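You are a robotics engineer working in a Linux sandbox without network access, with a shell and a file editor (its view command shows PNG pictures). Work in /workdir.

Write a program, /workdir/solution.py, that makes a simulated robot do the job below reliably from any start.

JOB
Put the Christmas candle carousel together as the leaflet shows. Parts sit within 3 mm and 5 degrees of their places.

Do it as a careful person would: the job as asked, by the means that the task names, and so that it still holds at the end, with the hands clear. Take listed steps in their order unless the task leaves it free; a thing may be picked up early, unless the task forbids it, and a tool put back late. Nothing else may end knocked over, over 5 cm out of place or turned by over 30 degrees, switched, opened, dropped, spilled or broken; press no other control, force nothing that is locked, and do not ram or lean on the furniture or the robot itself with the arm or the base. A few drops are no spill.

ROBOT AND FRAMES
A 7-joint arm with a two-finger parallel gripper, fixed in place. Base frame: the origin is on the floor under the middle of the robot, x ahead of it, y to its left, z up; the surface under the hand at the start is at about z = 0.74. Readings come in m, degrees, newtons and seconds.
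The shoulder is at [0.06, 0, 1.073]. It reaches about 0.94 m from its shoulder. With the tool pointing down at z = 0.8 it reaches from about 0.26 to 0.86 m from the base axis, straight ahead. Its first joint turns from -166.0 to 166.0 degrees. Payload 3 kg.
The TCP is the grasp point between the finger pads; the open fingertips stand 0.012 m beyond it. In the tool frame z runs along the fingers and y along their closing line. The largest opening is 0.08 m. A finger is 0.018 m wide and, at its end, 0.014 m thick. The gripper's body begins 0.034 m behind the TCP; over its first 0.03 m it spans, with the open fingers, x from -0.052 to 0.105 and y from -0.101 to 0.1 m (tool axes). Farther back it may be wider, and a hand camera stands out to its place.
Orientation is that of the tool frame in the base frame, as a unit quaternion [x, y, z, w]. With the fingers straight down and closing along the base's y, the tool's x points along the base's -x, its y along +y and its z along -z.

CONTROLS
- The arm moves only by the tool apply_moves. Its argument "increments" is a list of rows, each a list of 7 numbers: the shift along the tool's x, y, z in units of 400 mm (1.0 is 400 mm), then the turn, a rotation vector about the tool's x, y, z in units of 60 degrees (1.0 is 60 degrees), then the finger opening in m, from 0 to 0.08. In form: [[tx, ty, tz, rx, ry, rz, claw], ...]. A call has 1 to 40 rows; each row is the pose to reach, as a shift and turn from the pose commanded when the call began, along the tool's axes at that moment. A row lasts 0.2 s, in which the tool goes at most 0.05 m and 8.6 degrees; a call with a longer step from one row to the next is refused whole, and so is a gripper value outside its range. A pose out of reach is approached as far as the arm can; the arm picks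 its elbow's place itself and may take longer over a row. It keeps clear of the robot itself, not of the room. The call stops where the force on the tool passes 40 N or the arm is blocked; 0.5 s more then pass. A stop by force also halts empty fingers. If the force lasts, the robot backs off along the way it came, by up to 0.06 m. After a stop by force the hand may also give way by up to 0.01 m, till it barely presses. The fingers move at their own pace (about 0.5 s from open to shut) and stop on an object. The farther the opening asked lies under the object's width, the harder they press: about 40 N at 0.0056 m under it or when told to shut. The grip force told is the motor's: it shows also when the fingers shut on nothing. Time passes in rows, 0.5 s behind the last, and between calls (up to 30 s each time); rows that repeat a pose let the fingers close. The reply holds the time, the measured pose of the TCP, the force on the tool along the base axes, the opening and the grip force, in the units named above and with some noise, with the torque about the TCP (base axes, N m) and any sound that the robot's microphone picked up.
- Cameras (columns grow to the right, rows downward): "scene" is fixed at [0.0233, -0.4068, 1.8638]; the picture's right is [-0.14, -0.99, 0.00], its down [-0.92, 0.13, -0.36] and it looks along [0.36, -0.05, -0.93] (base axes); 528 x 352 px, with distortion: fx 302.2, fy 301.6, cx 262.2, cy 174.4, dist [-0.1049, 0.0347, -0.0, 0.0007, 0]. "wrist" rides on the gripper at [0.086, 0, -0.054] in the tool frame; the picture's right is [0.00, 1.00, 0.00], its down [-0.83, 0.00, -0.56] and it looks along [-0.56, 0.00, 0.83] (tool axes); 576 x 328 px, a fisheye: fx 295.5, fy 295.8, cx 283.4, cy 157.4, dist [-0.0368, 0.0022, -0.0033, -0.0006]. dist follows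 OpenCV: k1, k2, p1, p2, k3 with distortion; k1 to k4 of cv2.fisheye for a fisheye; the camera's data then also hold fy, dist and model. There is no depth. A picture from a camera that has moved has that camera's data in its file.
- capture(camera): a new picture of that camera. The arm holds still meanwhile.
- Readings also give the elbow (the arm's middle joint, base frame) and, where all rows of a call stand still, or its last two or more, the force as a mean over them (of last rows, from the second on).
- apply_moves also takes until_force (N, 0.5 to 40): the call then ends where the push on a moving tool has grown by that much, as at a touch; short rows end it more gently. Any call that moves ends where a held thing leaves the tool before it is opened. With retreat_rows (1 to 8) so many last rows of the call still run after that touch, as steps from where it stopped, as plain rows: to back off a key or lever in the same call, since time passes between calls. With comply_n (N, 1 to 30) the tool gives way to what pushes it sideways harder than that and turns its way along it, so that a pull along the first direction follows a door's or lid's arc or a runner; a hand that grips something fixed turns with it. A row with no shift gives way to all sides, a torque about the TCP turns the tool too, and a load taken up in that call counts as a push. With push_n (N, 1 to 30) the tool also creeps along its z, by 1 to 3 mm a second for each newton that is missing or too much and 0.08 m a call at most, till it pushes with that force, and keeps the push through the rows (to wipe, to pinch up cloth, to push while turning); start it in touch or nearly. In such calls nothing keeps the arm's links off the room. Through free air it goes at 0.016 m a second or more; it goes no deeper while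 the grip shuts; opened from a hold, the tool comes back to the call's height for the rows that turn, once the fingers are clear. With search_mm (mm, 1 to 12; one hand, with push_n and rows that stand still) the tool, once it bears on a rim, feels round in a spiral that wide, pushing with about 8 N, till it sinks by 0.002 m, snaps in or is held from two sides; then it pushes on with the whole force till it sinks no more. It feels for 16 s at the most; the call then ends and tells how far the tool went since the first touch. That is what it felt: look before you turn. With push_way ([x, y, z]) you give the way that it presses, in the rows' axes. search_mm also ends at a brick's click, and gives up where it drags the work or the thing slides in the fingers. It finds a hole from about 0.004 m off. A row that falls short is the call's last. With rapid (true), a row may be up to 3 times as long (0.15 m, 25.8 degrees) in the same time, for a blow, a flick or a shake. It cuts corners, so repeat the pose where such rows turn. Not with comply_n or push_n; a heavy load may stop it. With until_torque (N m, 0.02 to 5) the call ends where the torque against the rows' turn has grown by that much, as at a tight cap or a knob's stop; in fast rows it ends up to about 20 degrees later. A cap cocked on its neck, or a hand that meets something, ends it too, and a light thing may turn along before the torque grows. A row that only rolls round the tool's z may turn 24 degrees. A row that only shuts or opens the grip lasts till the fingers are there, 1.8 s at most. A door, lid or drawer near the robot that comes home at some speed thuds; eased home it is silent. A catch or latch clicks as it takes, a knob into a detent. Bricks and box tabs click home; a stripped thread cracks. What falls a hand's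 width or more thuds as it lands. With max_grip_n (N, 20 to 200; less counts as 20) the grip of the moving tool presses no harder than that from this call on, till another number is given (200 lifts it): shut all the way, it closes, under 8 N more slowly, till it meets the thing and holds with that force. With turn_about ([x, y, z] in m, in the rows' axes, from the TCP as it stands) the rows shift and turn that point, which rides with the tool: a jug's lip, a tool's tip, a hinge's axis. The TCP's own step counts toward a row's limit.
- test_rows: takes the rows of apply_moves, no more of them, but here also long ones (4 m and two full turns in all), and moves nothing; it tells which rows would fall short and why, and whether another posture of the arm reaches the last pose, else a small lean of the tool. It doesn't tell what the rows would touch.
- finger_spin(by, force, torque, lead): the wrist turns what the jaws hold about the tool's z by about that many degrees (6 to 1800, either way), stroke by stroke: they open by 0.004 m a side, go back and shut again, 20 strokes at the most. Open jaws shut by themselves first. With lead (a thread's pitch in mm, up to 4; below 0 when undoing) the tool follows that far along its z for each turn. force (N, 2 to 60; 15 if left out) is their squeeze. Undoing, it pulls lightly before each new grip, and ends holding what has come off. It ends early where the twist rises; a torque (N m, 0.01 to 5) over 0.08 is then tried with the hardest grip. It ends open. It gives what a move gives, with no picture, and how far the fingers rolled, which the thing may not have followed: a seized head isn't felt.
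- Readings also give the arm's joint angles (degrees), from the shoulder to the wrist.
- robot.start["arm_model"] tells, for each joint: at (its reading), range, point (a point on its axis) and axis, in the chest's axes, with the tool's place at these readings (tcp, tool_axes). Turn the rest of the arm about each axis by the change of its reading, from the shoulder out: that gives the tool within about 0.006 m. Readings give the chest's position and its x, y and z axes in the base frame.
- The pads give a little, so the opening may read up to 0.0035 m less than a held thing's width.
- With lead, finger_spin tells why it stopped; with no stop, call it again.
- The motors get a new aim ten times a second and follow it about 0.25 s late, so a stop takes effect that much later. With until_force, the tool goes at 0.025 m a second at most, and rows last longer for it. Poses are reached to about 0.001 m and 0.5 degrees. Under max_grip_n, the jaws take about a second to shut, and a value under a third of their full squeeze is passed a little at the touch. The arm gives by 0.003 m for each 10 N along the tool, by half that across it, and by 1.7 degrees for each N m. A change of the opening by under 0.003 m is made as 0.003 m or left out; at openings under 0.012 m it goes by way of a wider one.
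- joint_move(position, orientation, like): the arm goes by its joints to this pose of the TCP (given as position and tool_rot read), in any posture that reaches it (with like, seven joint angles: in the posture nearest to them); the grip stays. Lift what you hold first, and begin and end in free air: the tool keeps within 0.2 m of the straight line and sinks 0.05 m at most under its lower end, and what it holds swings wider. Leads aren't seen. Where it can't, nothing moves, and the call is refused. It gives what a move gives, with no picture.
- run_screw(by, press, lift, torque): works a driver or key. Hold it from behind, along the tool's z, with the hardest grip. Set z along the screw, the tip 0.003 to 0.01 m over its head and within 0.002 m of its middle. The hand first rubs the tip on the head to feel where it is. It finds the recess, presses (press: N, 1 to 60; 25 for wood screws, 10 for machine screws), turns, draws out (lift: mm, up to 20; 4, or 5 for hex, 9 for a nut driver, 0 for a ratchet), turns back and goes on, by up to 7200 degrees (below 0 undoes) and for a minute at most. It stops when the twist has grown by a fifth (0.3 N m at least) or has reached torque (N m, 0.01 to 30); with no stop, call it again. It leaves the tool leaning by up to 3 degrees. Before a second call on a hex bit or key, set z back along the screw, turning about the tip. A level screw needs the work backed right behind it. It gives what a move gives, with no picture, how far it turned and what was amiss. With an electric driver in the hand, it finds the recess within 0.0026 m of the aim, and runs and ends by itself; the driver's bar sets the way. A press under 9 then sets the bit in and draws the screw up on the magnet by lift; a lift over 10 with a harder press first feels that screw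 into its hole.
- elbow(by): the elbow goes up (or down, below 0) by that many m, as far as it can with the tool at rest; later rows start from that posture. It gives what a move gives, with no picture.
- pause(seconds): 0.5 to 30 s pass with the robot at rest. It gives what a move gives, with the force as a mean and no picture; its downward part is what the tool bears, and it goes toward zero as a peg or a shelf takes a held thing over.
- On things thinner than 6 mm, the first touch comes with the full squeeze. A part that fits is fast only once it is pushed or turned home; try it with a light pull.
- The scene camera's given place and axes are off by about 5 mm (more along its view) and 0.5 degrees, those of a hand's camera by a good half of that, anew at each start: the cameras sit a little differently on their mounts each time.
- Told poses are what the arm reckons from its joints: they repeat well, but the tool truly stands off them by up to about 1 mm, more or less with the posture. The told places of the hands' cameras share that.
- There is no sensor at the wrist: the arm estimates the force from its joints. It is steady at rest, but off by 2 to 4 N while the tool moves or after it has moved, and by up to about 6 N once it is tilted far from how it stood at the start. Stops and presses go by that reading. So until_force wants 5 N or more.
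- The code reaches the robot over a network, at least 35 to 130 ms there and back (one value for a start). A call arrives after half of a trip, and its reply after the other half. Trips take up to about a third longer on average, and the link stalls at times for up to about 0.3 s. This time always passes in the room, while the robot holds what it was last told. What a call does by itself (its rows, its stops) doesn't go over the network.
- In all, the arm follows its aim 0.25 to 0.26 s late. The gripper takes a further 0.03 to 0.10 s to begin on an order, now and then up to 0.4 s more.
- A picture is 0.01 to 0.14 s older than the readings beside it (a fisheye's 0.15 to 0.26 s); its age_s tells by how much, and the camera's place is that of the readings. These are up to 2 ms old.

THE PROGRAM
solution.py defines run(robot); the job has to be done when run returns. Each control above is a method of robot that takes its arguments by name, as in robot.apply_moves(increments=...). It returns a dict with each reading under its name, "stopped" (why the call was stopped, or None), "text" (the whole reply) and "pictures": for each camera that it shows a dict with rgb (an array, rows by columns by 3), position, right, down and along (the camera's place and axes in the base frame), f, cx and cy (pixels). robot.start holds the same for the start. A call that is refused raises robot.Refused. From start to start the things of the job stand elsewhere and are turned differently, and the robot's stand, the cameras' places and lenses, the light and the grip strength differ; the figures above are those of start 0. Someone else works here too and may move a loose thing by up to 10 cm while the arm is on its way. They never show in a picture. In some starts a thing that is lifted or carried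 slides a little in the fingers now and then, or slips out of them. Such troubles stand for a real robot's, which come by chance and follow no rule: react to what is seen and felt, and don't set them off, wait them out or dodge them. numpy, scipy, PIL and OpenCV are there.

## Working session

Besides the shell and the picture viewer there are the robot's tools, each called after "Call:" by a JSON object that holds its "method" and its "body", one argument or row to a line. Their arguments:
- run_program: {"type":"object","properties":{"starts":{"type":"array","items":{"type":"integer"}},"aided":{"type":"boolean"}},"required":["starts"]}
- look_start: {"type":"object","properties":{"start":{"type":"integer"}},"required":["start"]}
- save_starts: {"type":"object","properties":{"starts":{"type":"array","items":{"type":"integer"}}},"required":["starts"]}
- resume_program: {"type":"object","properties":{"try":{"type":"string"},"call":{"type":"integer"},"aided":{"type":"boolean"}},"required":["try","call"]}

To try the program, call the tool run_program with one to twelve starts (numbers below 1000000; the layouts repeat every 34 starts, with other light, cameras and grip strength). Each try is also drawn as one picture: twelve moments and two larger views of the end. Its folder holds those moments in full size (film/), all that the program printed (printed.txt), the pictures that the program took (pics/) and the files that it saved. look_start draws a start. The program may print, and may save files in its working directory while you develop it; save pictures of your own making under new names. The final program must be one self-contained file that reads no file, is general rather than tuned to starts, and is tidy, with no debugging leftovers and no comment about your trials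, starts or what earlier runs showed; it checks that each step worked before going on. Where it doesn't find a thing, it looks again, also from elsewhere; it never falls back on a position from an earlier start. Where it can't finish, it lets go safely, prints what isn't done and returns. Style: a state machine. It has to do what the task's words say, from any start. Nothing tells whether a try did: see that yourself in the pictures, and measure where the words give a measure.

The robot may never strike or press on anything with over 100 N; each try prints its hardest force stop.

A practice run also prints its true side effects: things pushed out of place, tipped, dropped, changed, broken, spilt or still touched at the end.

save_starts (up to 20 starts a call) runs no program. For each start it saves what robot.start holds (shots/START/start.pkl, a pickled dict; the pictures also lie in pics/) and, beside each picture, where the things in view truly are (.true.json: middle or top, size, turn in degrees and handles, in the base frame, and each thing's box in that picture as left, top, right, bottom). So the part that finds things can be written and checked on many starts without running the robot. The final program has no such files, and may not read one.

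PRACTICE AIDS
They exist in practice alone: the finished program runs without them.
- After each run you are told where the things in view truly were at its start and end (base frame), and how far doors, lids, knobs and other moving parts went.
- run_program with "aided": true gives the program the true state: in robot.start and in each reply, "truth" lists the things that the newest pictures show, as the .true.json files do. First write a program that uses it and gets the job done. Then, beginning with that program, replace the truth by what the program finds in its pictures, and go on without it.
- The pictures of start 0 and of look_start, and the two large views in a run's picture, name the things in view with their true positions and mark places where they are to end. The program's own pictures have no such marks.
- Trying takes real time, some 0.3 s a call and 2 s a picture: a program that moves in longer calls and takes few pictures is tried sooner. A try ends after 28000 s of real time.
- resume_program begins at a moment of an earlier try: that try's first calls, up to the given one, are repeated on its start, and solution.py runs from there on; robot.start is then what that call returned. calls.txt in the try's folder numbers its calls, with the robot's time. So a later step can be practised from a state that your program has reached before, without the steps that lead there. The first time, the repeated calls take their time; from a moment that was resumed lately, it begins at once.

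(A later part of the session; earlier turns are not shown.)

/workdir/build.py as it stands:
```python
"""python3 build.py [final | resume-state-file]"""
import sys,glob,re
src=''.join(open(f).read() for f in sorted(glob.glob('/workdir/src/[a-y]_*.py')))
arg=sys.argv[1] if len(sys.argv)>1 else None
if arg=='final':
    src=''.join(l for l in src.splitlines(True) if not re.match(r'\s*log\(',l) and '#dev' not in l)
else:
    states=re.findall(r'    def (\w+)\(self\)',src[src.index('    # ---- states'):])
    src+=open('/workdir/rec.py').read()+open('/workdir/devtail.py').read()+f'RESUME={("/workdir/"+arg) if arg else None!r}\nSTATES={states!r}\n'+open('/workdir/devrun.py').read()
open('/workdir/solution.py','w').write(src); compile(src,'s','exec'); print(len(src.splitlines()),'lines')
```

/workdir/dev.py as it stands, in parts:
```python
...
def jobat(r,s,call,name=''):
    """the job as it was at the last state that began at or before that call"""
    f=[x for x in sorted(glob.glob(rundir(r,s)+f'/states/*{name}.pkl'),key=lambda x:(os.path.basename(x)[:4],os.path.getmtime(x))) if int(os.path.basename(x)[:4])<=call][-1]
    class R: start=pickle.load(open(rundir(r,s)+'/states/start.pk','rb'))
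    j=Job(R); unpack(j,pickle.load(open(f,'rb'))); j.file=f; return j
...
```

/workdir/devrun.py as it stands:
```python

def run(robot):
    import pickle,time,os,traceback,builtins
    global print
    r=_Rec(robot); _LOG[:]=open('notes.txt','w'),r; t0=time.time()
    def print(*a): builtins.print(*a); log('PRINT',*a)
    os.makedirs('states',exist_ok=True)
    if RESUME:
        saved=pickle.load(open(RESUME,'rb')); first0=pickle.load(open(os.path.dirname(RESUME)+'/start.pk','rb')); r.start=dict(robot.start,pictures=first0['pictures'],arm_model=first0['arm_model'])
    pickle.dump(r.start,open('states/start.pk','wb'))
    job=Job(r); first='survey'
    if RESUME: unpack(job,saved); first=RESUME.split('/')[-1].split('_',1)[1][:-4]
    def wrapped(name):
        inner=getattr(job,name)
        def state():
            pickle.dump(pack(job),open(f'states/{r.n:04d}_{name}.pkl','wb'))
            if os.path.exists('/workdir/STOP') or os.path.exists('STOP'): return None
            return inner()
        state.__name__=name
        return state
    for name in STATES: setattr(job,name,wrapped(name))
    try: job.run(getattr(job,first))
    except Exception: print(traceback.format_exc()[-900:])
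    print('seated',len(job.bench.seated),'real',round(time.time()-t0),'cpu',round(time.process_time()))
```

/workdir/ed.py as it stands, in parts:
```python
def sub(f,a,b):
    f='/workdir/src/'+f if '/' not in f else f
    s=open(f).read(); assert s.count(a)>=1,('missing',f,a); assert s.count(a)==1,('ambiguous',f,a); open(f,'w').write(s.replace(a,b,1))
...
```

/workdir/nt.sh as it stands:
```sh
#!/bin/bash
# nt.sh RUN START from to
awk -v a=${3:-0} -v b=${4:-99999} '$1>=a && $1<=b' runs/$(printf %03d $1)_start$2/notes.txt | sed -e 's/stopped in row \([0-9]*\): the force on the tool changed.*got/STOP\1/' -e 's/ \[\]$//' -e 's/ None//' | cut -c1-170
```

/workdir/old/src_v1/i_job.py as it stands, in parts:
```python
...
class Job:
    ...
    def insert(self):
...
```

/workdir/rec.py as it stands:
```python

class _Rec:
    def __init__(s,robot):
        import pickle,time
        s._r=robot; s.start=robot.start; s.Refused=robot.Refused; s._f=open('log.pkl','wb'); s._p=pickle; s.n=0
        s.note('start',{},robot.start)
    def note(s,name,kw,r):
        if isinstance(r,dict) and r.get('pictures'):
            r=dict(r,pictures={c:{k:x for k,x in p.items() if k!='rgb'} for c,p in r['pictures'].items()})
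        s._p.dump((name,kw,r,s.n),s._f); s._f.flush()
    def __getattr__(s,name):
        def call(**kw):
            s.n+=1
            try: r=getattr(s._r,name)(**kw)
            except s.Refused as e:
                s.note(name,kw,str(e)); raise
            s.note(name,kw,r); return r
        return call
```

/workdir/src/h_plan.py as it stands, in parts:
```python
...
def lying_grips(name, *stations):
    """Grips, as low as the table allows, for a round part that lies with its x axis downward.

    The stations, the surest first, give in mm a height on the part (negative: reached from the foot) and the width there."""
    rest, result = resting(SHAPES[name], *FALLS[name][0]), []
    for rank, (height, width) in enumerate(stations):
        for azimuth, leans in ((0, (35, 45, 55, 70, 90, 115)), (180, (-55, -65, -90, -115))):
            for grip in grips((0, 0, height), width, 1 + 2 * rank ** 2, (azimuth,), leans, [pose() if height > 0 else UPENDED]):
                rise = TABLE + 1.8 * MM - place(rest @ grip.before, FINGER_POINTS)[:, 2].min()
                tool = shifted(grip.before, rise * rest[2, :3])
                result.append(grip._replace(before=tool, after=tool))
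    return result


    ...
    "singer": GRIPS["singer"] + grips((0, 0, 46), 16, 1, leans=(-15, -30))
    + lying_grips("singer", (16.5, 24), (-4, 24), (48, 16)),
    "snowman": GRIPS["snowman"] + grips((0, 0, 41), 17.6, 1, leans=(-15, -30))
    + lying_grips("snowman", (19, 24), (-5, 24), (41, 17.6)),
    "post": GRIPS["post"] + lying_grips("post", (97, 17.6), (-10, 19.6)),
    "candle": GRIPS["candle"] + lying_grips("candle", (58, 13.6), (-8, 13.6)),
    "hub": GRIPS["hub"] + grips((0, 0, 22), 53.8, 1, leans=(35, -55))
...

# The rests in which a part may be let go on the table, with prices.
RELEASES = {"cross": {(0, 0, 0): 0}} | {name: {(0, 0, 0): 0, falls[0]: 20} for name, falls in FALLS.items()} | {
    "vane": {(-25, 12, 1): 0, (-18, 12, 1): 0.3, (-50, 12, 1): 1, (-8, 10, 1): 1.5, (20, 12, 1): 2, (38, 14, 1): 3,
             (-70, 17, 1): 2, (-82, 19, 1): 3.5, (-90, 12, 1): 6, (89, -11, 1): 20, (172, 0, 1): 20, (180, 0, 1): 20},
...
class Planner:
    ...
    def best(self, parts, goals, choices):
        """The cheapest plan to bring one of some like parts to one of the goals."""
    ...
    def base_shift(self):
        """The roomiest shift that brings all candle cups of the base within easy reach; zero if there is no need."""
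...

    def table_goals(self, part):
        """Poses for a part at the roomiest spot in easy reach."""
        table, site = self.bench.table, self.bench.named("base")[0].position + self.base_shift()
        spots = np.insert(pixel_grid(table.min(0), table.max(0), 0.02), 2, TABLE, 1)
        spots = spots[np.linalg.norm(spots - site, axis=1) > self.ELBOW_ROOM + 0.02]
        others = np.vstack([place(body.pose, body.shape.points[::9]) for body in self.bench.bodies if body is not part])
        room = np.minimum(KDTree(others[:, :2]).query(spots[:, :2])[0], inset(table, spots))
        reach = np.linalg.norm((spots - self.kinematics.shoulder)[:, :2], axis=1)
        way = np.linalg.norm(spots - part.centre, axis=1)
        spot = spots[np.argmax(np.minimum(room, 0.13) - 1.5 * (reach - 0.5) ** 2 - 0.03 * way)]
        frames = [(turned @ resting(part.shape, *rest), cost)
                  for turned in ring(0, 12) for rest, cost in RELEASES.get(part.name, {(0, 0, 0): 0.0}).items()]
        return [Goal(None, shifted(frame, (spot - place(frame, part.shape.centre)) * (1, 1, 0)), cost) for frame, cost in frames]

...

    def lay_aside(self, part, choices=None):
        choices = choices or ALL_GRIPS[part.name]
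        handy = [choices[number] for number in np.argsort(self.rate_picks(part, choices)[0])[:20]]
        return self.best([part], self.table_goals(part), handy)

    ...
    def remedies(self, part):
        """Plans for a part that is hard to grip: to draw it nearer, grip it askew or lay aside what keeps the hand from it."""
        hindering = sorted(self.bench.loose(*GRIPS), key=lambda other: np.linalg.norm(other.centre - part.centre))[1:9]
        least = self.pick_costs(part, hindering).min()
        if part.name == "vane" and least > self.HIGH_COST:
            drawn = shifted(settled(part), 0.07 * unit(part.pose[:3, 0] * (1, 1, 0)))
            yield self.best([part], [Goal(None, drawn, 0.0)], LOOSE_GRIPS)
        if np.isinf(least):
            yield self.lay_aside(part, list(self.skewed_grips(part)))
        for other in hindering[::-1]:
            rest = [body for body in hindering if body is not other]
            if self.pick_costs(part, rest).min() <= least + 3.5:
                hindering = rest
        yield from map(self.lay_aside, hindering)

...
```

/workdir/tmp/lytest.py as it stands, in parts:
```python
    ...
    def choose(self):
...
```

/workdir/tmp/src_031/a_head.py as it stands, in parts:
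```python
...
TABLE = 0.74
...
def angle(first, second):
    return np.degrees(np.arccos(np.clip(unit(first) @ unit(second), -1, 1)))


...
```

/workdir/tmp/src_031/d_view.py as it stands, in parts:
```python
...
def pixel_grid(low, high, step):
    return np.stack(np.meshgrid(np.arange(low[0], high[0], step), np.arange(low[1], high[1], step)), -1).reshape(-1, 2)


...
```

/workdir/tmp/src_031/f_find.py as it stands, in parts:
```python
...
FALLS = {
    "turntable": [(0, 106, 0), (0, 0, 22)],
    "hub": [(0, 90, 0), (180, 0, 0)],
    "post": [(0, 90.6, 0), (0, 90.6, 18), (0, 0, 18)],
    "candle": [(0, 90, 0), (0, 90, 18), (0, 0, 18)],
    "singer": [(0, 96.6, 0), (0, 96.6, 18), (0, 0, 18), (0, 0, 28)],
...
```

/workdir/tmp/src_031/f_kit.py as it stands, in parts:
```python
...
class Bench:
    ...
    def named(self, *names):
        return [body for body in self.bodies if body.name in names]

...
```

```bash
cd /workdir && cat src/f_kit.py
```

```text
# ---------------------------------------------------------------- the leaflet's steps and the state of the work

@dataclass(eq=False)
class Seat:
    """A part's place: its frame on the carrier, how deep the part goes on, and the angle between the turns it may have."""

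    names: tuple
    carrier: str
    frame: np.ndarray
    depth: float
    period: int


STEPS = [[Seat(names, carrier, frame, depth * MM, period) for frame in frames] for names, carrier, frames, depth, period in (
    (("turntable",), "base", ring(0, 1, 0, 22), 52.2, 15),
    (("singer", "snowman"), "turntable", ring(30, 3, 0, 6), 9.4, 15),
    (("post",), "base", ring(62, 4, 0, 18), 15.6, 15),
    (("cross",), "base", ring(0, 1, 0, 123.2), 13.8, 90),
    (("candle",), "base", ring(83, 4, 45, 18), 14.8, 15),
    (("hub",), "turntable", ring(0, 1, 30, 134.7), 14.3, 15),
    (("vane",), "hub", ring(17.5, 6, 0, 23), 16.1, 360),
)]
CUPS, ROTOR = STEPS[4], {"turntable": STEPS[1], "hub": STEPS[6]}


@functools.cache
def carousel_shape(name):
    """The room that the carousel takes once the parts of this name are on."""
    shape, frames = Shape(5), {"base": np.eye(4)}
    for seat, *_ in STEPS:
        frames[seat.names[0]] = frames[seat.carrier] @ seat.frame
        points = place(frames[seat.names[0]], SHAPES[seat.names[0]].points) / MM
        radius = np.linalg.norm(points[:, :2], axis=1).max()
        shape.lathe(WOOD, [(radius, 0), (radius, points[:, 2].max())])
        if name in seat.names:
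            break
    return shape.done()


def turning(point, degrees):
    return turned_about(np.eye(4), point, turn(Z, degrees))


class Bench:
    """What is known of the table: its corners, the things on it, and which of them sit in their seats."""

    def __init__(self, table):
        self.table, self.bodies, self.seated, self.in_hand = table, [], {}, None

    def named(self, *names):
        return [body for body in self.bodies if body.name in names]

    def loose(self, *names):
        return [body for body in self.named(*names) if body not in self.seated.values()]

    def missing(self):
        counts = {name: count - len(self.named(name)) - (name == self.in_hand) for name, count in COUNTS.items()}
        return {name: count for name, count in counts.items() if count > 0}

    def carrier(self, seat):
        return self.named(seat.carrier)[0]

    def open_seats(self):
        """The empty seats of the first step that is not done."""
        empty = ([seat for seat in step if seat not in self.seated] for step in STEPS)
        empty = ([seat for seat in step if seat not in self.seated] for n, step in enumerate(STEPS) if n not in SKIP) #dev
        return next(filter(None, empty), [])

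    def stack(self, body):
        """The body and all that sits on it."""
        return [body] + [rider for seat, part in self.seated.items() if seat.carrier == body.name for rider in self.stack(part)]

    def move(self, body, motion):
        for rider in self.stack(body):
            rider.pose = motion @ rider.pose

    def follow(self, views, body, motions):
        self.move(body, best_move(views_of(body, views, 2) or views[-1:], self.stack(body), self.bodies, motions))

    def unseat(self, body):
        riders = self.stack(body)
        self.seated = {seat: part for seat, part in self.seated.items() if part not in riders}

    def sits(self, body, seat, leeway=1.0):
        offset = inverse(self.carrier(seat).pose @ seat.frame) @ body.pose
        askew = abs(wrap(heading(offset[:3, 0]), seat.period)) if seat.period >= 90 else 0
        return np.linalg.norm(offset[:3, 3]) < 3 * MM * leeway and max(askew, angle(offset[:3, 2], Z)) < 5 * leeway

    def refit(self, views, body, expected, slack, least):
        """Fits a body near a pose and moves what sits on it along; tells whether it is there."""
        known = body.pose
        self.move(body, expected @ inverse(known))
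        body.expect(expected, slack)
        quality = refit(views, body, self.bodies, min(0.62, 1.8 * least))
        fitted, body.pose = body.pose, expected
        self.move(body, (fitted if quality > least else known) @ inverse(expected))
        log("locate", body.name, (place(fitted, body.shape.centre) - place(known, body.shape.centre)) / MM, np.degrees(spin_of(fitted @ inverse(known))), quality)
        return quality > least

    def locate(self, views, body):
        """Fits a body that should be near its known pose; tells whether it is there."""
        if body in self.seated.values():
            return self.locate_rotor(views, body)
        slack = (3, 3, 0.05 if body.name == "candle" else 1, 0.05, 0.05, 4 if body.name in PERIODS else 0.01)
        if body.pose[2, 2] < 0.996 or body.name == "vane":
            slack = (3, 3, 1.5, 4, 3, 3)
        found = self.refit(views, body, settled(body), slack, FOUND if self.stack(body) == [body] else LADEN)
        if body.name == "vane":
            choose_side(views, body, self.bodies)
        if body.name == "candle" and body.pose[2, 2] < 0.9:
            choose_end(views, body, self.bodies)
        return found

    def locate_rotor(self, views, body):
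        """Finds how far the turntable or the hub has turned. The turntable lies in the shade, so the base tells where it is."""
        base = self.named("base")[0]
        period = PERIODS[body.name] if len({seat in self.seated for seat in ROTOR[body.name]}) == 1 else 360
        if body.name == "turntable" and not self.locate(views, base):
            return False
        slack, least = ((1.5, 1.5, 0.7, 0.2, 0.2), LADEN) if body.name == "hub" else ((0.1, 0.1, 0.1, 0.03, 0.03), SHADED)
        centred = base.pose @ pose(local(base.pose, body.position) * Z, turn(Z, heading(base.pose[:3, :3].T @ body.pose[:3, 0])))
        self.move(body, centred @ inverse(body.pose))
        turns = sorted(range(-period // 2, period // 2, 6), key=abs)
        self.follow(views, body, [turning(body.position, degrees) for degrees in turns])
        guesses, best, most = [centred, body.pose][:1 + (apart(centred, body.pose)[1] > 1)], centred, 0.0
        for expected, play in itertools.product(guesses, (4, 0.7)):
            if self.refit(views, body, expected, (*slack, play), least):
                met = sum(evidence(views, rider, self.bodies)[0] for rider in self.stack(body))
                if met > 1.05 * most:
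                    best, most = body.pose, met
        self.move(body, best @ inverse(body.pose))
        log("ROTOR", body.name, apart(centred, best)[1]) if apart(centred, best)[1] > 3 else 0
        return most > 0

    def confirm(self, views, seat):
        """Tells whether a part plainly sits in its seat; if it plainly does not, it counts as loose from now on."""
        body = self.seated[seat]
        home = body.pose
        body.expect(home, (0.5, 0.5, 0.5, 0.3, 0.3, 1))
        usual = refit(views, body, self.bodies, tries=1)
        body.expect(home, (1, 1, 4, 3, 3, 3), home)
        quality = refit(views, body, self.bodies, 0.6)
        leeway = max(1, min(np.linalg.norm(view.eye - body.centre) for view in views) / 0.15)
        astray = quality > max(0.6, usual + 0.2) and not self.sits(body, seat, leeway)
        log("confirm", body.name, (inverse(home) @ body.pose)[:3, 3] / MM, np.degrees(spin_of(inverse(home) @ body.pose)), usual, quality, astray)
        if not astray:
            body.pose = home
        if astray or usual < 0.3 and is_gone(views, body, self.bodies):
            log("UNSEAT", body.name)
            self.unseat(body)
        return seat in self.seated and max(usual, quality) > 0.55

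    def seek_in_seats(self, views):
        """Looks for missing parts in the seats that count as empty."""
        for seat in itertools.chain(*STEPS):
            for name in seat.names:
                if name in self.missing() and seat not in self.seated and self.named(seat.carrier):
                    slack = (1, 1, 3, 2, 2, 15 if name in ROTOR else 2)
                    body = Body(name, SHAPES[name], self.carrier(seat).pose @ seat.frame, slack)
                    if refit(views, body, self.bodies, 0.6) > 0.6:
                        log("INSEAT", name, body.centre)
                        self.bodies.append(body)

    def seek(self, views):
        """Looks for all that is missing: as it was laid out, then also on the table's very rim, then as it may have fallen."""
        for rim, kinds in ((0.015, [RESTS]), (-0.01, [RESTS, FALLS])):
            search = Search(views, self.bodies, self.table, rim) if self.missing() else None
            for rests in kinds:
                for name, count in self.missing().items():
                    if name in rests:
                        self.bodies += search.find(name, count, rests[name])

    def review(self, views):
        """Follows what has moved, and seeks what is no longer where it was."""
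        for base in self.named("base"):
            if views_of(base, views) and not self.locate(views, base):
                for reach in (0.125, 0.025):
                    self.follow(views, base, [pose((*shift, 0)) for shift in pixel_grid((-5, -5), (6, 6), 1) * reach / 5])
                self.follow(views, base, [turning(base.position, degrees) for degrees in range(-45, 45, 5)])
                self.locate(views, base)
        for body in self.named(*ROTOR):
            if body in self.seated.values() and views_of(body, views):
                self.locate(views, body)
        done = sum(all(seat in self.seated for seat in step) for step in STEPS[:-1])
        for seat in itertools.chain(*STEPS[max(0, done - 1):]):
            if seat in self.seated and views_of(self.seated[seat], views):
                self.confirm(views, seat)
        for body in self.loose(*set(SHAPES) - {"base"}):
            met, expected = evidence(views, body, self.bodies)
            if met < FOUND * (expected - 30) and not self.locate(views, body) and is_gone(views, body, self.bodies):
                log("GONE", body.name, body.centre)
                self.bodies.remove(body)
        log("missing", self.missing()) if self.missing() else 0
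        self.seek_in_seats(views)
        self.seek(views)
        for seat in itertools.chain(*STEPS):
            for body in self.loose(*seat.names):
                if seat not in self.seated and self.named(seat.carrier) and self.sits(body, seat):
                    self.seated[seat] = body
```

```bash
cd /workdir && grep -n "def resting" -A10 src/*.py && grep -n "^RESTS" -A14 src/f_find.py && cat > tmp/e1.py <<'E'
import sys; sys.path.insert(0,'/workdir')
from ed import *
f='src/h_plan.py'
sub(f,'''    The stations, the surest first, give in mm a height on the part (negative: reached from the foot) and the width there."""''','''    A station is a height on the part (negative: reached from the foot) and the width there, both in mm, and a price."""''')
sub(f,"for rank, (height, width) in enumerate(stations):","for height, width, price in stations:")
sub(f,"width, 1 + 2 * rank ** 2, (azimuth,)","width, price, (azimuth,)")
sub(f,'(16.5, 24), (-4, 24), (48, 16))','(16.5, 24, 1), (-4, 24, 3), (48, 16, 22))')
sub(f,'(19, 24), (-5, 24), (41, 17.6))','(19, 24, 1), (-5, 24, 3), (41, 17.6, 9))')
sub(f,'(97, 17.6), (-10, 19.6))','(97, 17.6, 1), (-10, 19.6, 3))')
sub(f,'(58, 13.6), (-8, 13.6))','(58, 13.6, 1), (-8, 13.6, 3))')
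sub(f,'''# The rests in which a part may be let go on the table, with prices.
RELEASES = {"cross": {(0, 0, 0): 0}} | {name: {(0, 0, 0): 0, falls[0]: 20} for name, falls in FALLS.items()} | {
''','''# The rests in which a part may be let go on the table, with prices; a figure that leans a little rights itself.
RELEASES = {name: {(0, 0, 0): 0, falls[0]: 20} for name, falls in FALLS.items()}
RELEASES |= {name: RELEASES[name] | {(0, 13, 0): 2} for name in ("singer", "snowman")} | {
''')
sub(f,'''    def table_goals(self, part):
        """Poses for a part at the roomiest spot in easy reach."""
        table, site = self.bench.table, self.bench.named("base")[0].position + self.base_shift()
        spots = np.insert(pixel_grid(table.min(0), table.max(0), 0.02), 2, TABLE, 1)
        spots = spots[np.linalg.norm(spots - site, axis=1) > self.ELBOW_ROOM + 0.02]
''','''    def table_goals(self, part, shunned=()):
        """Poses for a part at the roomiest spot in easy reach, well away from the carousel and from some more points."""
        table = self.bench.table
        spots = np.insert(pixel_grid(table.min(0), table.max(0), 0.02), 2, TABLE, 1)
        for site in (self.bench.named("base")[0].position + self.base_shift(), *shunned):
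            spots = spots[np.linalg.norm(spots - site, axis=1) > self.ELBOW_ROOM + 0.02]
''')
sub(f,'''    def lay_aside(self, part, choices=None):''','''    def lay_aside(self, part, choices=None, shunned=()):''')
sub(f,'''self.best([part], self.table_goals(part), handy)''','''self.best([part], self.table_goals(part, shunned), handy)''')
sub(f,'''        yield from map(self.lay_aside, hindering)''','''        for other in hindering:
            yield self.lay_aside(other, shunned=[part.centre])''')
E
cat ed.py; python3 tmp/e1.py; python3 -c "
from dev import *
print(RELEASES); print(FALLS)"
```

```text
src/f_find.py:25:def resting(shape, roll, pitch, height):
src/f_find.py-26-    axes = turn(Y, pitch) @ turn(X, roll)
src/f_find.py-27-    return pose((0, 0, TABLE + height * MM - (shape.points @ axes[2]).min()), axes)
src/f_find.py-28-
src/f_find.py-29-
src/f_find.py-30-def settled(body):
src/f_find.py-31-    """The body's pose with the exact tilt and height of the rest that it is near."""
src/f_find.py-32-    frame = body.pose
src/f_find.py-33-    if body.name not in PERIODS and abs(frame[2, 2]) < 0.9:
src/f_find.py-34-        frame = frame @ pose(axes=turn(Z, heading(-frame[2, :2])))
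src/f_find.py-35-    for rest in RESTS[body.name] + FALLS.get(body.name, []):
10:RESTS = {name: [(0, 0, 0)] for name in SHAPES} | {
11-    "post": [(0, 0, 6), (0, 0, 0)],
12-    "candle": [(0, 0, 6), (0, 0, 0)],
13-    "vane": [(-38, 9, 0), (0, 4, 9), (89, -11, 0), (-89, -11, 0), (172, 0, 0), (-25, -5, 8)],
14-}
15-FALLS = {
16-    "turntable": [(0, 106, 0), (0, 0, 22)],
17-    "hub": [(0, 90, 0), (180, 0, 0)],
18-    "post": [(0, 90.6, 0), (0, 90.6, 18), (0, 0, 18)],
19-    "candle": [(0, 90, 0), (0, 90, 18), (0, 0, 18)],
20-    "singer": [(0, 96.6, 0), (0, 96.6, 18), (0, 0, 18), (0, 0, 28)],
21-    "snowman": [(0, 96.8, 0), (0, 96.8, 18), (0, 0, 18), (0, 0, 28)],
22-}
23-
24-
def sub(f,a,b):
    f='/workdir/src/'+f if '/' not in f else f
    s=open(f).read(); assert s.count(a)>=1,('missing',f,a); assert s.count(a)==1,('ambiguous',f,a); open(f,'w').write(s.replace(a,b,1))
def cut(f,a,b,new):
    """replace from marker a up to (not including) marker b"""
    f='/workdir/src/'+f if '/' not in f else f
    s=open(f).read(); assert s.count(a)==1,(s.count(a),a); i=s.index(a); j=len(s) if b is None else s.index(b,i+1); open(f,'w').write(s[:i]+new+s[j:])
{'turntable': {(0, 0, 0): 0, (0, 106, 0): 20}, 'hub': {(0, 0, 0): 0, (0, 90, 0): 20}, 'post': {(0, 0, 0): 0, (0, 90.6, 0): 20}, 'candle': {(0, 0, 0): 0, (0, 90, 0): 20}, 'singer': {(0, 0, 0): 0, (0, 96.6, 0): 20, (0, 13, 0): 2}, 'snowman': {(0, 0, 0): 0, (0, 96.8, 0): 20, (0, 13, 0): 2}, 'vane': {(-25, 12, 1): 0, (-18, 12, 1): 0.3, (-50, 12, 1): 1, (-8, 10, 1): 1.5, (20, 12, 1): 2, (38, 14, 1): 3, (-70, 17, 1): 2, (-82, 19, 1): 3.5, (-90, 12, 1): 6, (89, -11, 1): 20, (172, 0, 1): 20, (180, 0, 1): 20}}
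{'turntable': [(0, 106, 0), (0, 0, 22)], 'hub': [(0, 90, 0), (180, 0, 0)], 'post': [(0, 90.6, 0), (0, 90.6, 18), (0, 0, 18)], 'candle': [(0, 90, 0), (0, 90, 18), (0, 0, 18)], 'singer': [(0, 96.6, 0), (0, 96.6, 18), (0, 0, 18), (0, 0, 28)], 'snowman': [(0, 96.8, 0), (0, 96.8, 18), (0, 0, 18), (0, 0, 28)]}
```

```bash
cd /workdir && cat > tmp/x2.py <<'E'
import sys; sys.path.insert(0,'/workdir')
from dev import *
for a in sys.argv[1:]:
    r,s,c=map(int,a.split(':')); j=jobat(r,s,c,'choose'); t=time.time()
    try:
        st=j.choose(); p=j.plan; print(a,st.__name__,round(time.time()-t,1),'s goal',p.goal[:3,3],'tilt',round(angle(p.goal[:3,2],Z)))
    except Trouble as e: print(a,e)
E
python3 tmp/x2.py 31:160:219 33:160:47 33:160:78 33:160:132 33:160:167 33:160:255 33:160:313 2>&1 | cut -c1-190
```

```text
PLAN singer [0.549 0.152 0.750] 11.25 TABLE [-5.16 0.00 15.90] lean -64.88 roll 0.00 [-2 25 13 127 36 44 -137] [-23 53 9 80 27 88 35]
31:160:219 approach 6.5 s goal [ 0.6583 -0.0507  0.7427] tilt 13
PLAN singer [0.546 0.172 0.750] 11.41 TABLE [-5.16 0.00 15.90] lean -64.88 roll 0.00 [-2 25 17 129 43 37 -131] [-23 53 9 80 27 88 35]
33:160:47 approach 6.0 s goal [ 0.6583 -0.0507  0.7427] tilt 13
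PLAN singer [0.655 -0.047 0.750] 9.27 TABLE [-4.73 0.00 15.95] lean 44.94 roll 0.00 [-31 42 17 104 44 61 43] [-18 41 7 96 20 66 -143]
33:160:78 approach 5.7 s goal [ 0.6583 -0.0507  0.7427] tilt 13
PLAN singer [0.655 0.020 0.750] 28.66 TABLE [-3.49 0.00 3.60] lean -34.96 roll 0.00 [-28 40 17 107 45 56 44] [-23 53 9 79 25 86 35]
33:160:132 approach 5.8 s goal [ 0.6697 -0.0704  0.7534] tilt 97
PLAN candle [0.575 0.034 0.776] 8.61 TABLE [0.00 0.00 55.00] lean -0.00 roll 0.00 [4 16 0 134 0 30 -8] [94 26 0 117 -0 37 -11]
33:160:167 approach 7.4 s goal [0.015 0.595 0.74 ] tilt 0
PLAN candle [0.574 -0.006 0.776] 8.61 TABLE [0.00 0.00 55.00] lean -0.00 roll 0.00 [-1 16 0 135 0 30 -4] [94 26 0 117 -0 37 -11]
33:160:255 approach 6.0 s goal [0.015 0.595 0.74 ] tilt 0
PLAN candle [0.576 -0.006 0.776] 8.61 TABLE [0.00 0.00 55.00] lean -0.00 roll 0.00 [-1 16 0 134 0 30 2] [94 26 0 117 -0 37 4]
33:160:313 approach 6.2 s goal [0.015 0.595 0.74 ] tilt 0
```

```bash
cd /workdir && python3 build.py runs/031_start160/states/0219_choose.pkl
```

```text
2176 lines
```

Call:
{"method": "resume_program", "body": {
  "try": "runs/031_start160",
  "call": 219,
  "aided": true
}}

```text
start 160: the program ran to its end; ended at 1723 s after 770 calls; force stops 0; side effects: none; picture: runs/034_start160/film.png
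truly, at the start (base frame, m): carousel base middle [0.639, 0.321, 0.777], turned -49.0 degrees; carousel turntable middle [0.609, 0.009, 0.814], turned 55.0 degrees; snowman figure middle [0.774, -0.179, 0.766], turned -95.0 degrees; carol singer figure middle [0.88, 0.142, 0.769], turned -64.0 degrees; carol singer figure middle [0.907, -0.002, 0.769], turned -179.0 degrees; carousel post middle [0.698, 0.154, 0.805], turned -45.0 degrees; small candle middle [0.658, 0.114, 0.782], turned -45.0 degrees; carousel post middle [0.733, 0.119, 0.805], turned -45.0 degrees; small candle middle [0.693, 0.079, 0.782], turned -45.0 degrees; carousel post middle [0.768, 0.083, 0.805], turned -45.0 degrees; small candle middle [0.729, 0.044, 0.782], turned -45.0 degrees; carousel post middle [0.804, 0.048, 0.805], turned -45.0 degrees; small candle middle [0.764, 0.009, 0.782], turned -45.0 degrees; carousel cross middle [0.148, 0.513, 0.745], turned 177.0 degrees; fan hub middle [0.312, 0.351, 0.751], turned 45.0 degrees; fan vane middle [0.196, 0.664, 0.747], turned 134.0 degrees
truly, at the end (base frame, m): carousel base middle [0.639, 0.321, 0.777], turned -49.0 degrees; carousel turntable middle [0.639, 0.321, 0.836], turned -63.0 degrees; snowman figure middle [0.612, 0.307, 0.794], turned -138.0 degrees; carol singer figure middle [0.64, 0.351, 0.797], turned -118.0 degrees; carousel post middle [0.577, 0.326, 0.817], turned 97.0 degrees; small candle middle [0.585, 0.383, 0.794], turned -59.0 degrees; carousel post middle [0.634, 0.259, 0.817], turned -107.0 degrees; small candle middle [0.702, 0.376, 0.794], turned 118.0 degrees; carousel post middle [0.701, 0.317, 0.817], turned -70.0 degrees; small candle middle [0.577, 0.267, 0.794], turned -165.0 degrees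; carousel post middle [0.643, 0.383, 0.817], turned 18.0 degrees; small candle middle [0.693, 0.259, 0.794], turned -81.0 degrees; carousel cross middle [0.639, 0.321, 0.868], turned 131.0 degrees; fan hub middle [0.639, 0.321, 0.908], turned 41.0 degrees; fan vane middle [0.651, 0.257, 0.919], turned -79.0 degrees; fan vane middle [0.577, 0.343, 0.919], turned 161.0 degrees
pick: stopped in row 6: the held thing left the tool; the commanded pose is now the measured one
recover: the candle has left the fingers
choose: not in sight: candle
approach: the candle is not where it was
choose: there is no way to handle the candle
approach: the candle is not where it was
carry: stopped in row 4: the held thing left the tool; the commanded pose is now the measured one
recover: the candle has left the fingers
approach: the candle does not lie as it seemed to
seated 20 real 1403 cpu 193
```

```bash
cd /workdir && ./nt.sh 34 160 | grep -E "PLAN|found|PRINT|GONE|missing" | cut -c1-150 | head -60
```

```text
0 PLAN singer [0.549 0.152 0.750] 11.25 TABLE [-5.16 0.00 15.90] lean -64.88 roll 0.00 [-2 25 13 127 36 44 -137] [-23 53 9 80 27 88 35]
30 missing {'singer': 1}
30 found [(array([ 0.65903012, -0.052076  ,  0.7695    ]), array([-0., -0.,  1.]))]
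30 PLAN singer [0.659 -0.052 0.769] 2.69 seat [0.00 0.00 46.00] lean 39.95 roll 0.00 [-23 39 10 98 30 68 -138] [16 61 7 53 18 98 -143]
58 PLAN post [0.804 0.047 0.805] 0.03 seat [0.00 0.00 97.00] lean -0.00 roll 0.00 [4 46 0 74 0 60 12] [33 36 0 91 -0 54 -23]
88 PLAN post [0.768 0.083 0.805] 0.03 seat [0.00 0.00 97.00] lean -0.00 roll 0.00 [7 39 0 86 0 55 17] [26 39 -0 85 0 56 60]
117 PLAN post [0.733 0.118 0.805] 0.04 seat [0.00 0.00 97.00] lean -0.00 roll 0.00 [10 34 0 95 0 51 14] [24 25 -0 109 -0 47 88]
146 PLAN post [0.698 0.154 0.805] 0.04 seat [0.00 0.00 97.00] lean -0.00 roll 0.00 [14 30 0 103 0 48 8] [32 22 0 113 -0 45 -114]
175 PLAN cross [0.149 0.512 0.745] 0.60 seat [38.00 0.00 14.00] lean -0.00 roll 0.00 [78 26 0 127 -0 28 36] [27 33 0 91 -0 56 31]
205 PLAN candle [0.764 0.008 0.782] 0.54 seat [0.00 0.00 55.00] lean 14.98 roll 0.00 [-1 51 1 69 3 74 -168] [15 40 5 89 13 57 -119]
233 PLAN candle [0.729 0.043 0.782] 0.89 seat [0.00 0.00 55.00] lean 14.98 roll 0.00 [1 44 2 83 4 68 -162] [23 19 5 131 8 15 -21]
262 PLAN candle [0.694 0.079 0.782] 0.89 seat [0.00 0.00 55.00] lean 14.98 roll 0.00 [6 38 1 92 2 65 -174] [54 33 -16 105 -9 43 96]
274 PRINT pick: stopped in row 6: the held thing left the tool; the commanded pose is now the measured one
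275 PRINT recover: the candle has left the fingers
285 missing {'candle': 1}
310 missing {'candle': 2}
310 PLAN candle [0.574 0.035 0.776] 0.90 seat [0.00 0.00 55.00] lean 14.98 roll 0.00 [1 21 2 123 6 50 -164] [54 33 -16 105 -9 44 96]
339 PRINT choose: not in sight: candle
349 missing {'candle': 1}
349 PLAN candle [0.705 0.052 0.765] 6.48 TABLE [-9.78 0.00 58.00] lean 44.94 roll 0.00 [-15 53 11 76 28 80 44] [72 33 6 104 -12 88 -186]
355 PRINT approach: the candle is not where it was
366 missing {'candle': 1}
366 PRINT choose: there is no way to handle the candle
399 missing {'candle': 1}
399 PLAN candle [0.311 0.346 0.782] 1.58 seat [0.00 0.00 55.00] lean -0.00 roll 0.00 [54 4 0 151 0 25 -7] [24 48 9 75 -9 57 -186]
404 PRINT approach: the candle is not where it was
414 missing {'candle': 1}
414 PLAN candle [0.679 0.081 0.782] 2.11 seat [0.00 0.00 55.00] lean 14.98 roll 0.00 [6 36 1 96 2 63 -171] [28 65 5 42 -7 87 -187]
429 PRINT carry: stopped in row 4: the held thing left the tool; the commanded pose is now the measured one
430 PRINT recover: the candle has left the fingers
439 missing {'candle': 1}
464 missing {'candle': 1}
464 PLAN candle [0.677 0.085 0.765] 8.43 TABLE [-9.92 0.00 58.00] lean -54.92 roll 0.00 [26 31 -15 134 7 -19 10] [68 41 2 94 7 100 8]
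474 PRINT approach: the candle does not lie as it seemed to
485 PLAN candle [0.677 0.084 0.765] 8.56 TABLE [-9.61 0.00 58.00] lean -64.88 roll 0.00 [23 28 -14 131 1 -3 15] [67 48 2 84 8 112 8]
518 missing {'candle': 1}
518 found [(array([0.19630689, 0.45524465, 0.776     ]), array([-0.,  0., -5.]))]
518 PLAN candle [0.196 0.455 0.776] 4.10 seat [0.00 0.00 55.00] lean -0.00 roll 0.00 [73 11 0 142 -0 27 -12] [23 49 9 75 -8 57 -186]
554 PLAN hub [0.313 0.350 0.752] 0.23 seat [0.00 0.00 17.00] lean -14.98 roll 0.00 [52 16 1 140 3 39 6] [30 35 -1 80 -3 80 -11]
582 PLAN vane [0.372 0.544 0.764] 0.03 seat [22.00 0.00 13.80] lean -0.00 roll 0.00 [60 30 1 112 1 41 15] [30 31 0 87 -0 62 -12]
618 PLAN vane [0.496 0.506 0.748] 1.18 seat [22.00 0.00 13.80] lean 9.99 roll 14.43 [57 55 -3 68 -8 78 59] [28 25 2 95 6 69 -135]
645 PLAN vane [0.455 0.177 0.747] 1.42 seat [22.00 0.00 13.80] lean 9.99 roll 14.43 [32 22 -2 129 -6 53 74] [28 25 2 96 8 57 -75]
674 PLAN vane [0.197 0.663 0.748] 1.85 seat [22.00 0.00 13.80] lean -9.99 roll 19.32 [97 39 -15 105 -31 41 -25] [26 21 -3 102 12 55 96]
704 PLAN vane [0.279 0.745 0.749] 4.75 seat [22.00 0.00 15.80] lean 9.99 roll 30.20 [77 68 -1 46 -2 74 46] [20 23 11 96 -7 71 -188]
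733 PLAN vane [0.365 0.402 0.748] 5.69 seat [22.00 0.00 13.80] lean -0.00 roll 30.20 [45 23 7 128 20 35 88] [27 28 -0 90 -1 61 48]
770 PRINT seated 20 real 1403 cpu 193
```

```bash
cd /workdir && python3 build.py final && cp -r src tmp/src_035 && sed -n 1,390p solution.py
```

```text
2082 lines
"""Builds the Christmas candle carousel in the order of its leaflet."""
import functools
import itertools
from collections import namedtuple
from dataclasses import dataclass

import cv2
import numpy as np
from numpy.linalg import inv as inverse
from scipy.spatial import KDTree
from scipy.spatial.transform import Rotation

MM = 0.001
X, Y, Z = np.eye(3)
TABLE = 0.74


# ---------------------------------------------------------------- poses (4 x 4 matrices)

def unit(v):
    v = np.asarray(v, float)
    return v / (np.linalg.norm(v, axis=-1, keepdims=True) + 1e-12)


def spin(vector):
    return Rotation.from_rotvec(vector).as_matrix()


def turn(axis, degrees):
    return spin(unit(axis) * np.radians(degrees))


def spin_of(matrix):
    return Rotation.from_matrix(matrix[:3, :3]).as_rotvec()


def pose(position=(0, 0, 0), axes=np.eye(3)):
    result = np.eye(4)
    result[:3, :3], result[:3, 3] = axes, position
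    return result


UPENDED = pose(axes=turn(X, 180))


def place(frame, points):
    return np.asarray(points, float) @ frame[:3, :3].T + frame[:3, 3]


def local(frame, points):
    return (np.asarray(points, float) - frame[:3, 3]) @ frame[:3, :3]


def shifted(frame, shift):
    return pose(frame[:3, 3] + shift, frame[:3, :3])


def turned_about(frame, point, axes):
    return pose(point + axes @ (frame[:3, 3] - point), axes @ frame[:3, :3])


def twist(vector):
    return pose(vector[:3], spin(vector[3:]))


def between(first, second, share):
    return pose(first[:3, 3] + share * (second[:3, 3] - first[:3, 3]),
                first[:3, :3] @ spin(share * spin_of(inverse(first) @ second)))


def apart(first, second):
    """Distance in m and angle in degrees between two poses."""
    step = inverse(first) @ second
    return np.linalg.norm(step[:3, 3]), np.degrees(np.linalg.norm(spin_of(step)))


def heading(vector):
    return np.degrees(np.arctan2(vector[1], vector[0]))


def toward(degrees):
    return np.array([np.cos(np.radians(degrees)), np.sin(np.radians(degrees)), 0.0])


def wrap(degrees, period=360.0):
    return (degrees + period / 2) % period - period / 2


def angle(first, second):
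    return np.degrees(np.arccos(np.clip(unit(first) @ unit(second), -1, 1)))


def swing(first, second):
    """The shortest rotation that takes one direction to another."""
    axis = np.cross(first, second)
    if np.linalg.norm(axis) < 1e-9:
        axis = np.cross(first, (0.3, 0.5, 0.8))
    return turn(axis, angle(first, second))


# ---------------------------------------------------------------- shapes

GREEN, WOOD, BROWN, RED, BLUE, WHITE, BLACK, BRASS, HOLE, STEEL, TOP, OTHER, HAND = range(13)
FIRM = (1e-4,) * 6
SLACK_UNITS = np.repeat([MM, np.radians(1)], 3)


class Shape:
    """A union of upright cone sections and convex prisms. Sizes are given in mm."""

    def __init__(self, spacing=1.2):
        self.spacing = spacing * MM
        self.cones = np.zeros((0, 7))
        self.prisms = []
        self.points = np.zeros((0, 3))
        self.tangents = np.zeros((0, 3))

    def _shares(self, length, least=1):
        count = max(least, int(length / self.spacing + 0.437))
        return (np.arange(count)[:, None] + 0.5) / count

    def _edge(self, points, tangents):
        self.points = np.vstack([self.points, points])
        self.tangents = np.vstack([self.tangents, np.broadcast_to(tangents, points.shape)])

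    def lathe(self, colour, profile, at=(0, 0)):
        """Adds a turned piece with a profile of (radius, height) pairs."""
        profile, (x, y) = np.array(profile, float) * MM, np.array(at[:2], float) * MM
        for (r0, z0), (r1, z1) in zip(profile, profile[1:]):
            if z1 > z0:
                self.cones = np.vstack([self.cones, [x, y, z0, z1, r0, r1, colour]])
        for radius, z in profile:
            a = 2 * np.pi * self._shares(2 * np.pi * min(radius, 0.04), 6)
            self._edge(np.hstack([x + radius * np.cos(a), y + radius * np.sin(a), z + 0 * a]),
                       np.hstack([-np.sin(a), np.cos(a), 0 * a]))
        return self

    def prism(self, colour, outline, low, high, frame=np.eye(4)):
        """Adds a prism over a convex, anticlockwise outline."""
        flat = np.column_stack([np.array(outline, float), np.zeros(len(outline))]) * MM
        bottom, top = place(frame, flat + low * MM * Z), place(frame, flat + high * MM * Z)
        up = frame[:3, 2]
        normals = np.vstack([unit(np.cross(np.roll(top, -1, 0) - top, up)), up, -up])
        self.prisms.append((normals, np.sum(normals * np.vstack([top, top[0], bottom[0]]), 1), colour))
        for starts, ends in ((bottom, np.roll(bottom, -1, 0)), (top, np.roll(top, -1, 0)), (bottom, top)):
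            for a, b in zip(starts, ends):
                self._edge(a + self._shares(np.linalg.norm(b - a)) * (b - a), unit(b - a))
        return self

    def box(self, colour, xs, ys, zs, frame=np.eye(4)):
        return self.prism(colour, [(xs[0], ys[0]), (xs[1], ys[0]), (xs[1], ys[1]), (xs[0], ys[1])], *zs, frame)

    def done(self):
        self.low, self.high = self.points.min(0), self.points.max(0)
        self.centre = (self.low + self.high) / 2
        self.radius = np.linalg.norm(self.points - self.centre, axis=1).max() + self.spacing
        return self

    def outline(self, eye):
        """Points and tangents of all edges, and of the cones' flanks as seen from the eye."""
        points, tangents = [self.points], [self.tangents]
        for x, y, z0, z1, r0, r1, _ in self.cones:
            reach = (r0 + (r1 - r0) * (eye[2] - z0) / (z1 - z0)) / (np.hypot(eye[0] - x, eye[1] - y) + 1e-9)
            for side in (-1, 1):
                a = np.arctan2(eye[1] - y, eye[0] - x) + side * np.arccos(min(1, max(-1, reach)))
                start = np.array([x + r0 * np.cos(a), y + r0 * np.sin(a), z0])
                step = np.array([(r1 - r0) * np.cos(a), (r1 - r0) * np.sin(a), z1 - z0])
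                length = np.hypot(r1 - r0, z1 - z0)
                points.append(start + self._shares(length) * step)
                tangents.append(np.broadcast_to(step / length, points[-1].shape))
        return np.vstack(points), np.vstack(tangents)

    def cast(self, eye, rays):
        """Distance to the first hit along each ray, and the colour there."""
        depths, colours = [], []
        if len(self.cones):
            x, y, z0, z1, r0, r1, colour = self.cones.T[:, :, None]
            dx, dy, dz = rays.T + 1e-12
            slope = (r1 - r0) / (z1 - z0)
            ex, ey, er = eye[0] - x, eye[1] - y, r0 + slope * (eye[2] - z0)
            a = dx * dx + dy * dy - (slope * dz) ** 2
            b = ex * dx + ey * dy - er * slope * dz
            square = b * b - a * (ex * ex + ey * ey - er * er)
            root = np.sqrt(np.maximum(square, 0))
            enter, leave = (-b - root) / a, (-b + root) / a
            widening = slope * dz > 0
            enter = np.where((a < 0) & ~widening, -np.inf, enter)
            leave = np.where((a < 0) & widening, np.inf, leave)
            t0, t1 = (z0 - eye[2]) / dz, (z1 - eye[2]) / dz
            enter, leave = np.maximum(enter, np.minimum(t0, t1)), np.minimum(leave, np.maximum(t0, t1))
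            depths.extend(np.where((square > 0) & (enter < leave) & (enter > 0), enter, np.inf))
            colours.extend(colour[:, 0])
        for normals, offsets, colour in self.prisms:
            speed = normals @ rays.T + 1e-12
            t = (offsets - normals @ eye)[:, None] / speed
            enter, leave = np.where(speed < 0, t, -np.inf).max(0), np.where(speed > 0, t, np.inf).min(0)
            depths.append(np.where((enter < leave) & (enter > 0), enter, np.inf))
            colours.append(colour)
        depths = np.array(depths)
        return depths.min(0), np.array(colours, int)[depths.argmin(0)]

    def distance(self, points):
        """A lower bound on each point's distance from the shape (negative inside), and the nearest colour."""
        x, y, z0, z1, r0, r1, colour = self.cones.T[:, :, None]
        share = np.clip((points[:, 2] - z0) / (z1 - z0), 0, 1)
        side = np.hypot(points[:, 0] - x, points[:, 1] - y) - r0 - (r1 - r0) * share
        end = np.maximum(z0 - points[:, 2], points[:, 2] - z1)
        gaps, colours = list(np.where((side > 0) & (end > 0), np.hypot(side, end), np.maximum(side, end))), list(colour[:, 0])
        for normals, offsets, colour in self.prisms:
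            gaps.append((normals @ points.T - offsets[:, None]).max(0))
            colours.append(colour)
        return np.min(gaps, 0), np.array(colours, int)[np.argmin(gaps, 0)]


class Body:
    """A shape at a pose. It may be off by `slack`: mm along and degrees about the axes of `anchor`."""

    def __init__(self, name, shape, frame, slack=FIRM):
        self.name, self.shape = name, shape
        self.expect(frame, slack)

    def expect(self, frame, slack, anchor=None):
        self.pose, self.slack = frame, slack
        self.anchor = inverse(frame) @ (pose(self.centre) if anchor is None else anchor)

    def nudged(self, frame, move):
        """That pose of the body after a move of its anchor."""
        return frame @ self.anchor @ move @ inverse(self.anchor)

    @property
    def position(self):
        return self.pose[:3, 3]

    @property
    def centre(self):
        return place(self.pose, self.shape.centre)


def cast(bodies, eye, rays):
    """Depth, colour and index of the body that each ray meets first."""
    depth, colour, index = np.full(len(rays), np.inf), np.full(len(rays), GREEN), np.full(len(rays), -1)
    for number, body in enumerate(bodies):
        offset = body.centre - eye
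        along = rays @ offset
        near = np.flatnonzero((offset @ offset - along ** 2 < body.shape.radius ** 2) & (along > -body.shape.radius))
        if len(near):
            hit, paint = body.shape.cast(local(body.pose, eye), rays[near] @ body.pose[:3, :3])
            first = hit < depth[near]
            depth[near[first]], colour[near[first]], index[near[first]] = hit[first], paint[first], number
    return depth, colour, index


# ---------------------------------------------------------------- the kit and the hand

def ring(radius, count, first=0.0, height=0.0):
    """Frames spread round a circle, each with its x axis pointing outward; sizes in mm."""
    return [pose((radius * toward(a) + height * Z) * MM, turn(Z, a)) for a in first + np.arange(count) * 360 / count]


def base_shape():
    shape = Shape().lathe(BROWN, [(95.4, 0), (101.7, 3.9), (101.7, 12.2), (100.7, 14), (97.8, 18)])
    shape.lathe(BRASS, [(11.9, 18), (11.9, 22)]).lathe(STEEL, [(3, 22), (3, 74.2)])
    for a in range(0, 360, 90):
        shape.lathe(WOOD, [(3.9, 18), (3.9, 32.6), (3.2, 33.6)], 62 * toward(a))
        shape.lathe(BRASS, [(13.8, 18), (13.8, 20.2), (10.45, 20.2), (10.45, 32.8)], 83 * toward(a + 45))
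        shape.lathe(HOLE, [(7.4, 32.8), (7.4, 32.85)], 83 * toward(a + 45))
    return shape.done()


def turntable_shape():
    shape = Shape().lathe(WOOD, [(44.6, 0), (44.6, 6), (8, 6), (8, 133.7), (3.85, 133.7), (3.85, 148), (3, 149)])
    for a in range(0, 360, 120):
        shape.lathe(BROWN, [(2.8, 6), (2.8, 15.4)], 30 * toward(a))
    return shape.done()


def snowman_shape():
    shape = Shape().lathe(WHITE, [(12, 0), (12, 18), (5.9, 26), (8.7, 35), (5.2, 42)])
    return shape.lathe(BLACK, [(9, 42), (9, 44), (5.8, 44), (5.8, 53)]).done()


def singer_shape():
    shape = Shape().lathe(BLUE, [(12, 0), (12, 12), (7, 34), (3.3, 36)]).lathe(OTHER, [(3.3, 36), (6.6, 42), (6.4, 46)])
    return shape.lathe(BLUE, [(8, 46), (8, 48), (1, 59)]).done()


def post_shape():
    return Shape().lathe(WOOD, [(9.8, 0), (9.8, 19), (6.6, 23), (8.8, 31), (7, 42), (7, 86), (8.6, 94), (5.5, 100),
                                (8.9, 101.2), (8.9, 105.2), (3.9, 105.2), (3.9, 118), (3.1, 119)]).done()


def candle_shape():
    return Shape().lathe(RED, [(5.7, 0), (6.9, 1.5), (6.9, 65.6), (2.7, 72)]).done()


def cross_shape():
    shape = Shape().lathe(BROWN, [(20, 0), (20, 9.9)]).lathe(HOLE, [(9.3, 9.9), (9.3, 9.95)])
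    shape.box(BROWN, (-62, 62), (-6.5, 6.5), (0, 9.9)).box(BROWN, (-6.5, 6.5), (-62, 62), (0, 9.9))
    for a in range(0, 360, 90):
        shape.lathe(BROWN, [(12, 0), (12, 9.9)], 62 * toward(a)).lathe(HOLE, [(4.45, 9.9), (4.45, 9.95)], 62 * toward(a))
    return shape.done()


def hub_shape():
    shape = Shape().lathe(RED, [(26, 0), (26.9, 1), (26.9, 22), (26, 23)]).lathe(HOLE, [(4.1, 23), (4.1, 23.05)])
    for frame in ring(17.5, 6):
        shape.box(HOLE, (-5.1, 5.1), (-2.6, 2.6), (23, 23.05), frame)
    return shape.done()


BLADE = pose((0, 0, 6.6 * MM), turn(X, 25))


def vane_shape():
    shape = Shape().box(WOOD, (-4.8, 4.8), (-2.35, 2.35), (-16.1, 13.4)).box(WOOD, (4.8, 11.8), (-2.35, 2.35), (0, 13.4))
    block = [(-5, 0.2), (5, 0.2), (5.8, 1), (5.8, 12.6), (5, 13.4), (-5, 13.4), (-5.8, 12.6), (-5.8, 1)]
    shape.prism(WOOD, block, 11.8, 35.1, pose(axes=np.array([Y, Z, X]).T))
    shape.box(TOP, (-4.6, 11.8), (-2.35, 2.35), (13.4, 13.45)).box(TOP, (11.8, 34.9), (-5, 5), (13.4, 13.45))
    half = [(35.1, 8.2), (82.3, 21.1), (87.1, 20.4), (97.9, 13.1), (99.8, 9)]
    return shape.prism(WOOD, [(x, -y) for x, y in half] + half[::-1], -1.15, 1.15, BLADE).done()


def vane_rack_shape():
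    shape = Shape(2.5).box(BROWN, (-19.7, 29.8), (-159.7, 159.7), (0, 22.8)).box(BROWN, (-19, 39.9), (-159.7, 159.7), (0, 7.5))
    for y in np.arange(-135, 136, 54):
        shape.box(HOLE, (-5.4, 5.4), (y - 2.9, y + 2.9), (22.8, 22.85))
    return shape.done()


def post_rack_shape():
    return Shape(2.5).box(BROWN, (-99.5, 99.5), (-77, 22), (0, 6)).box(BROWN, (-99.5, 99.5), (-77, -33), (0, 18)).done()


def leaflet_shape():
    return Shape(6).prism(WHITE, [(0, 0), (300, 0), (150, 260)], -211, 211, pose(axes=turn(X, 90))).done()


def fingers_shape(opening, margin):
    """What the wrist camera sees of the hand."""
    shape = Shape(20).box(HAND, (-22, 19 + margin), (-105, 105), (-80, -34 + margin))
    inner, outer = opening / MM / 2 - margin, opening / MM / 2 + margin
    pad = [(inner, 10 + margin), (inner, -10 - margin), (outer + 15, -10 - margin), (outer + 14, 10 + margin)]
    stem = [(inner + 7, 0), (inner + 7, -10), (inner + 17, -34), (outer + 29, -34), (outer + 26, -24), (outer + 15, 0)]
    for side, outline in itertools.product((1, -1), (pad, stem)):
        shape.prism(HAND, outline, -9.5 - margin, 9.5 + margin, pose(axes=np.array([side * Y, Z, side * X]).T))
    return shape.done()


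SHAPES = {"leaflet": leaflet_shape(), "base": base_shape(), "vane rack": vane_rack_shape(), "post rack": post_rack_shape(),
          "turntable": turntable_shape(), "hub": hub_shape(), "cross": cross_shape(), "post": post_shape(),
          "candle": candle_shape(), "singer": singer_shape(), "snowman": snowman_shape(), "vane": vane_shape()}


# ---------------------------------------------------------------- pictures

# Mean and spread of log(red / green), log(green / blue) and log(brightness), the table cloth being zero.
PAINTS = {
    GREEN: ((0.02, 0.00, -0.2), (0.08, 0.07, 0.45)),
    WOOD: ((0.42, 0.19, 0.22), (0.06, 0.09, 0.38)),
    BROWN: ((0.71, 0.13, -0.2), (0.10, 0.11, 0.50)),
    RED: ((1.30, -0.09, -0.4), (0.26, 0.11, 0.50)),
    BLUE: ((-0.15, -0.62, -0.6), (0.15, 0.18, 0.45)),
    WHITE: ((0.25, -0.10, 0.30), (0.05, 0.07, 0.35)),
    BLACK: ((0.23, -0.14, -0.8), (0.07, 0.07, 0.45)),
    BRASS: ((0.52, 0.66, -0.2), (0.15, 0.28, 0.65)),
    HOLE: ((0.95, 0.00, -1.3), (0.60, 0.25, 0.50)),
    STEEL: ((0.35, -0.02, -0.1), (0.15, 0.16, 0.60)),
    TOP: ((0.42, 0.19, 0.0), (0.07, 0.10, 0.5)),
    OTHER: ((0.40, 0.00, 0.0), (9.0, 9.0, 9.0)),
}
PAINT_MEAN, PAINT_SPREAD = (np.array([PAINTS[k][i] for k in sorted(PAINTS)], np.float32) for i in (0, 1))
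USUAL_CLOTH = np.array([-0.26, 0.15, 4.7], np.float32)


def tones(rgb):
    log = np.log(np.maximum(rgb, 0) + 8)
    return np.stack([log[..., 0] - log[..., 1], log[..., 1] - log[..., 2],
                     np.log(np.maximum(rgb.mean(-1), 0) + 8)], -1)


def pixel_grid(low, high, step):
    return np.stack(np.meshgrid(np.arange(low[0], high[0], step), np.arange(low[1], high[1], step)), -1).reshape(-1, 2)


class View:
    """A picture with its lens and pose; for the wrist camera also the tool's pose and opening."""

    def __init__(self, picture, camera=None, tool=None, opening=0.0, margin=2.5, table=None):
        self.rgb = np.ascontiguousarray(picture["rgb"], np.float32)
        self.size = np.array(self.rgb.shape[1::-1])
```

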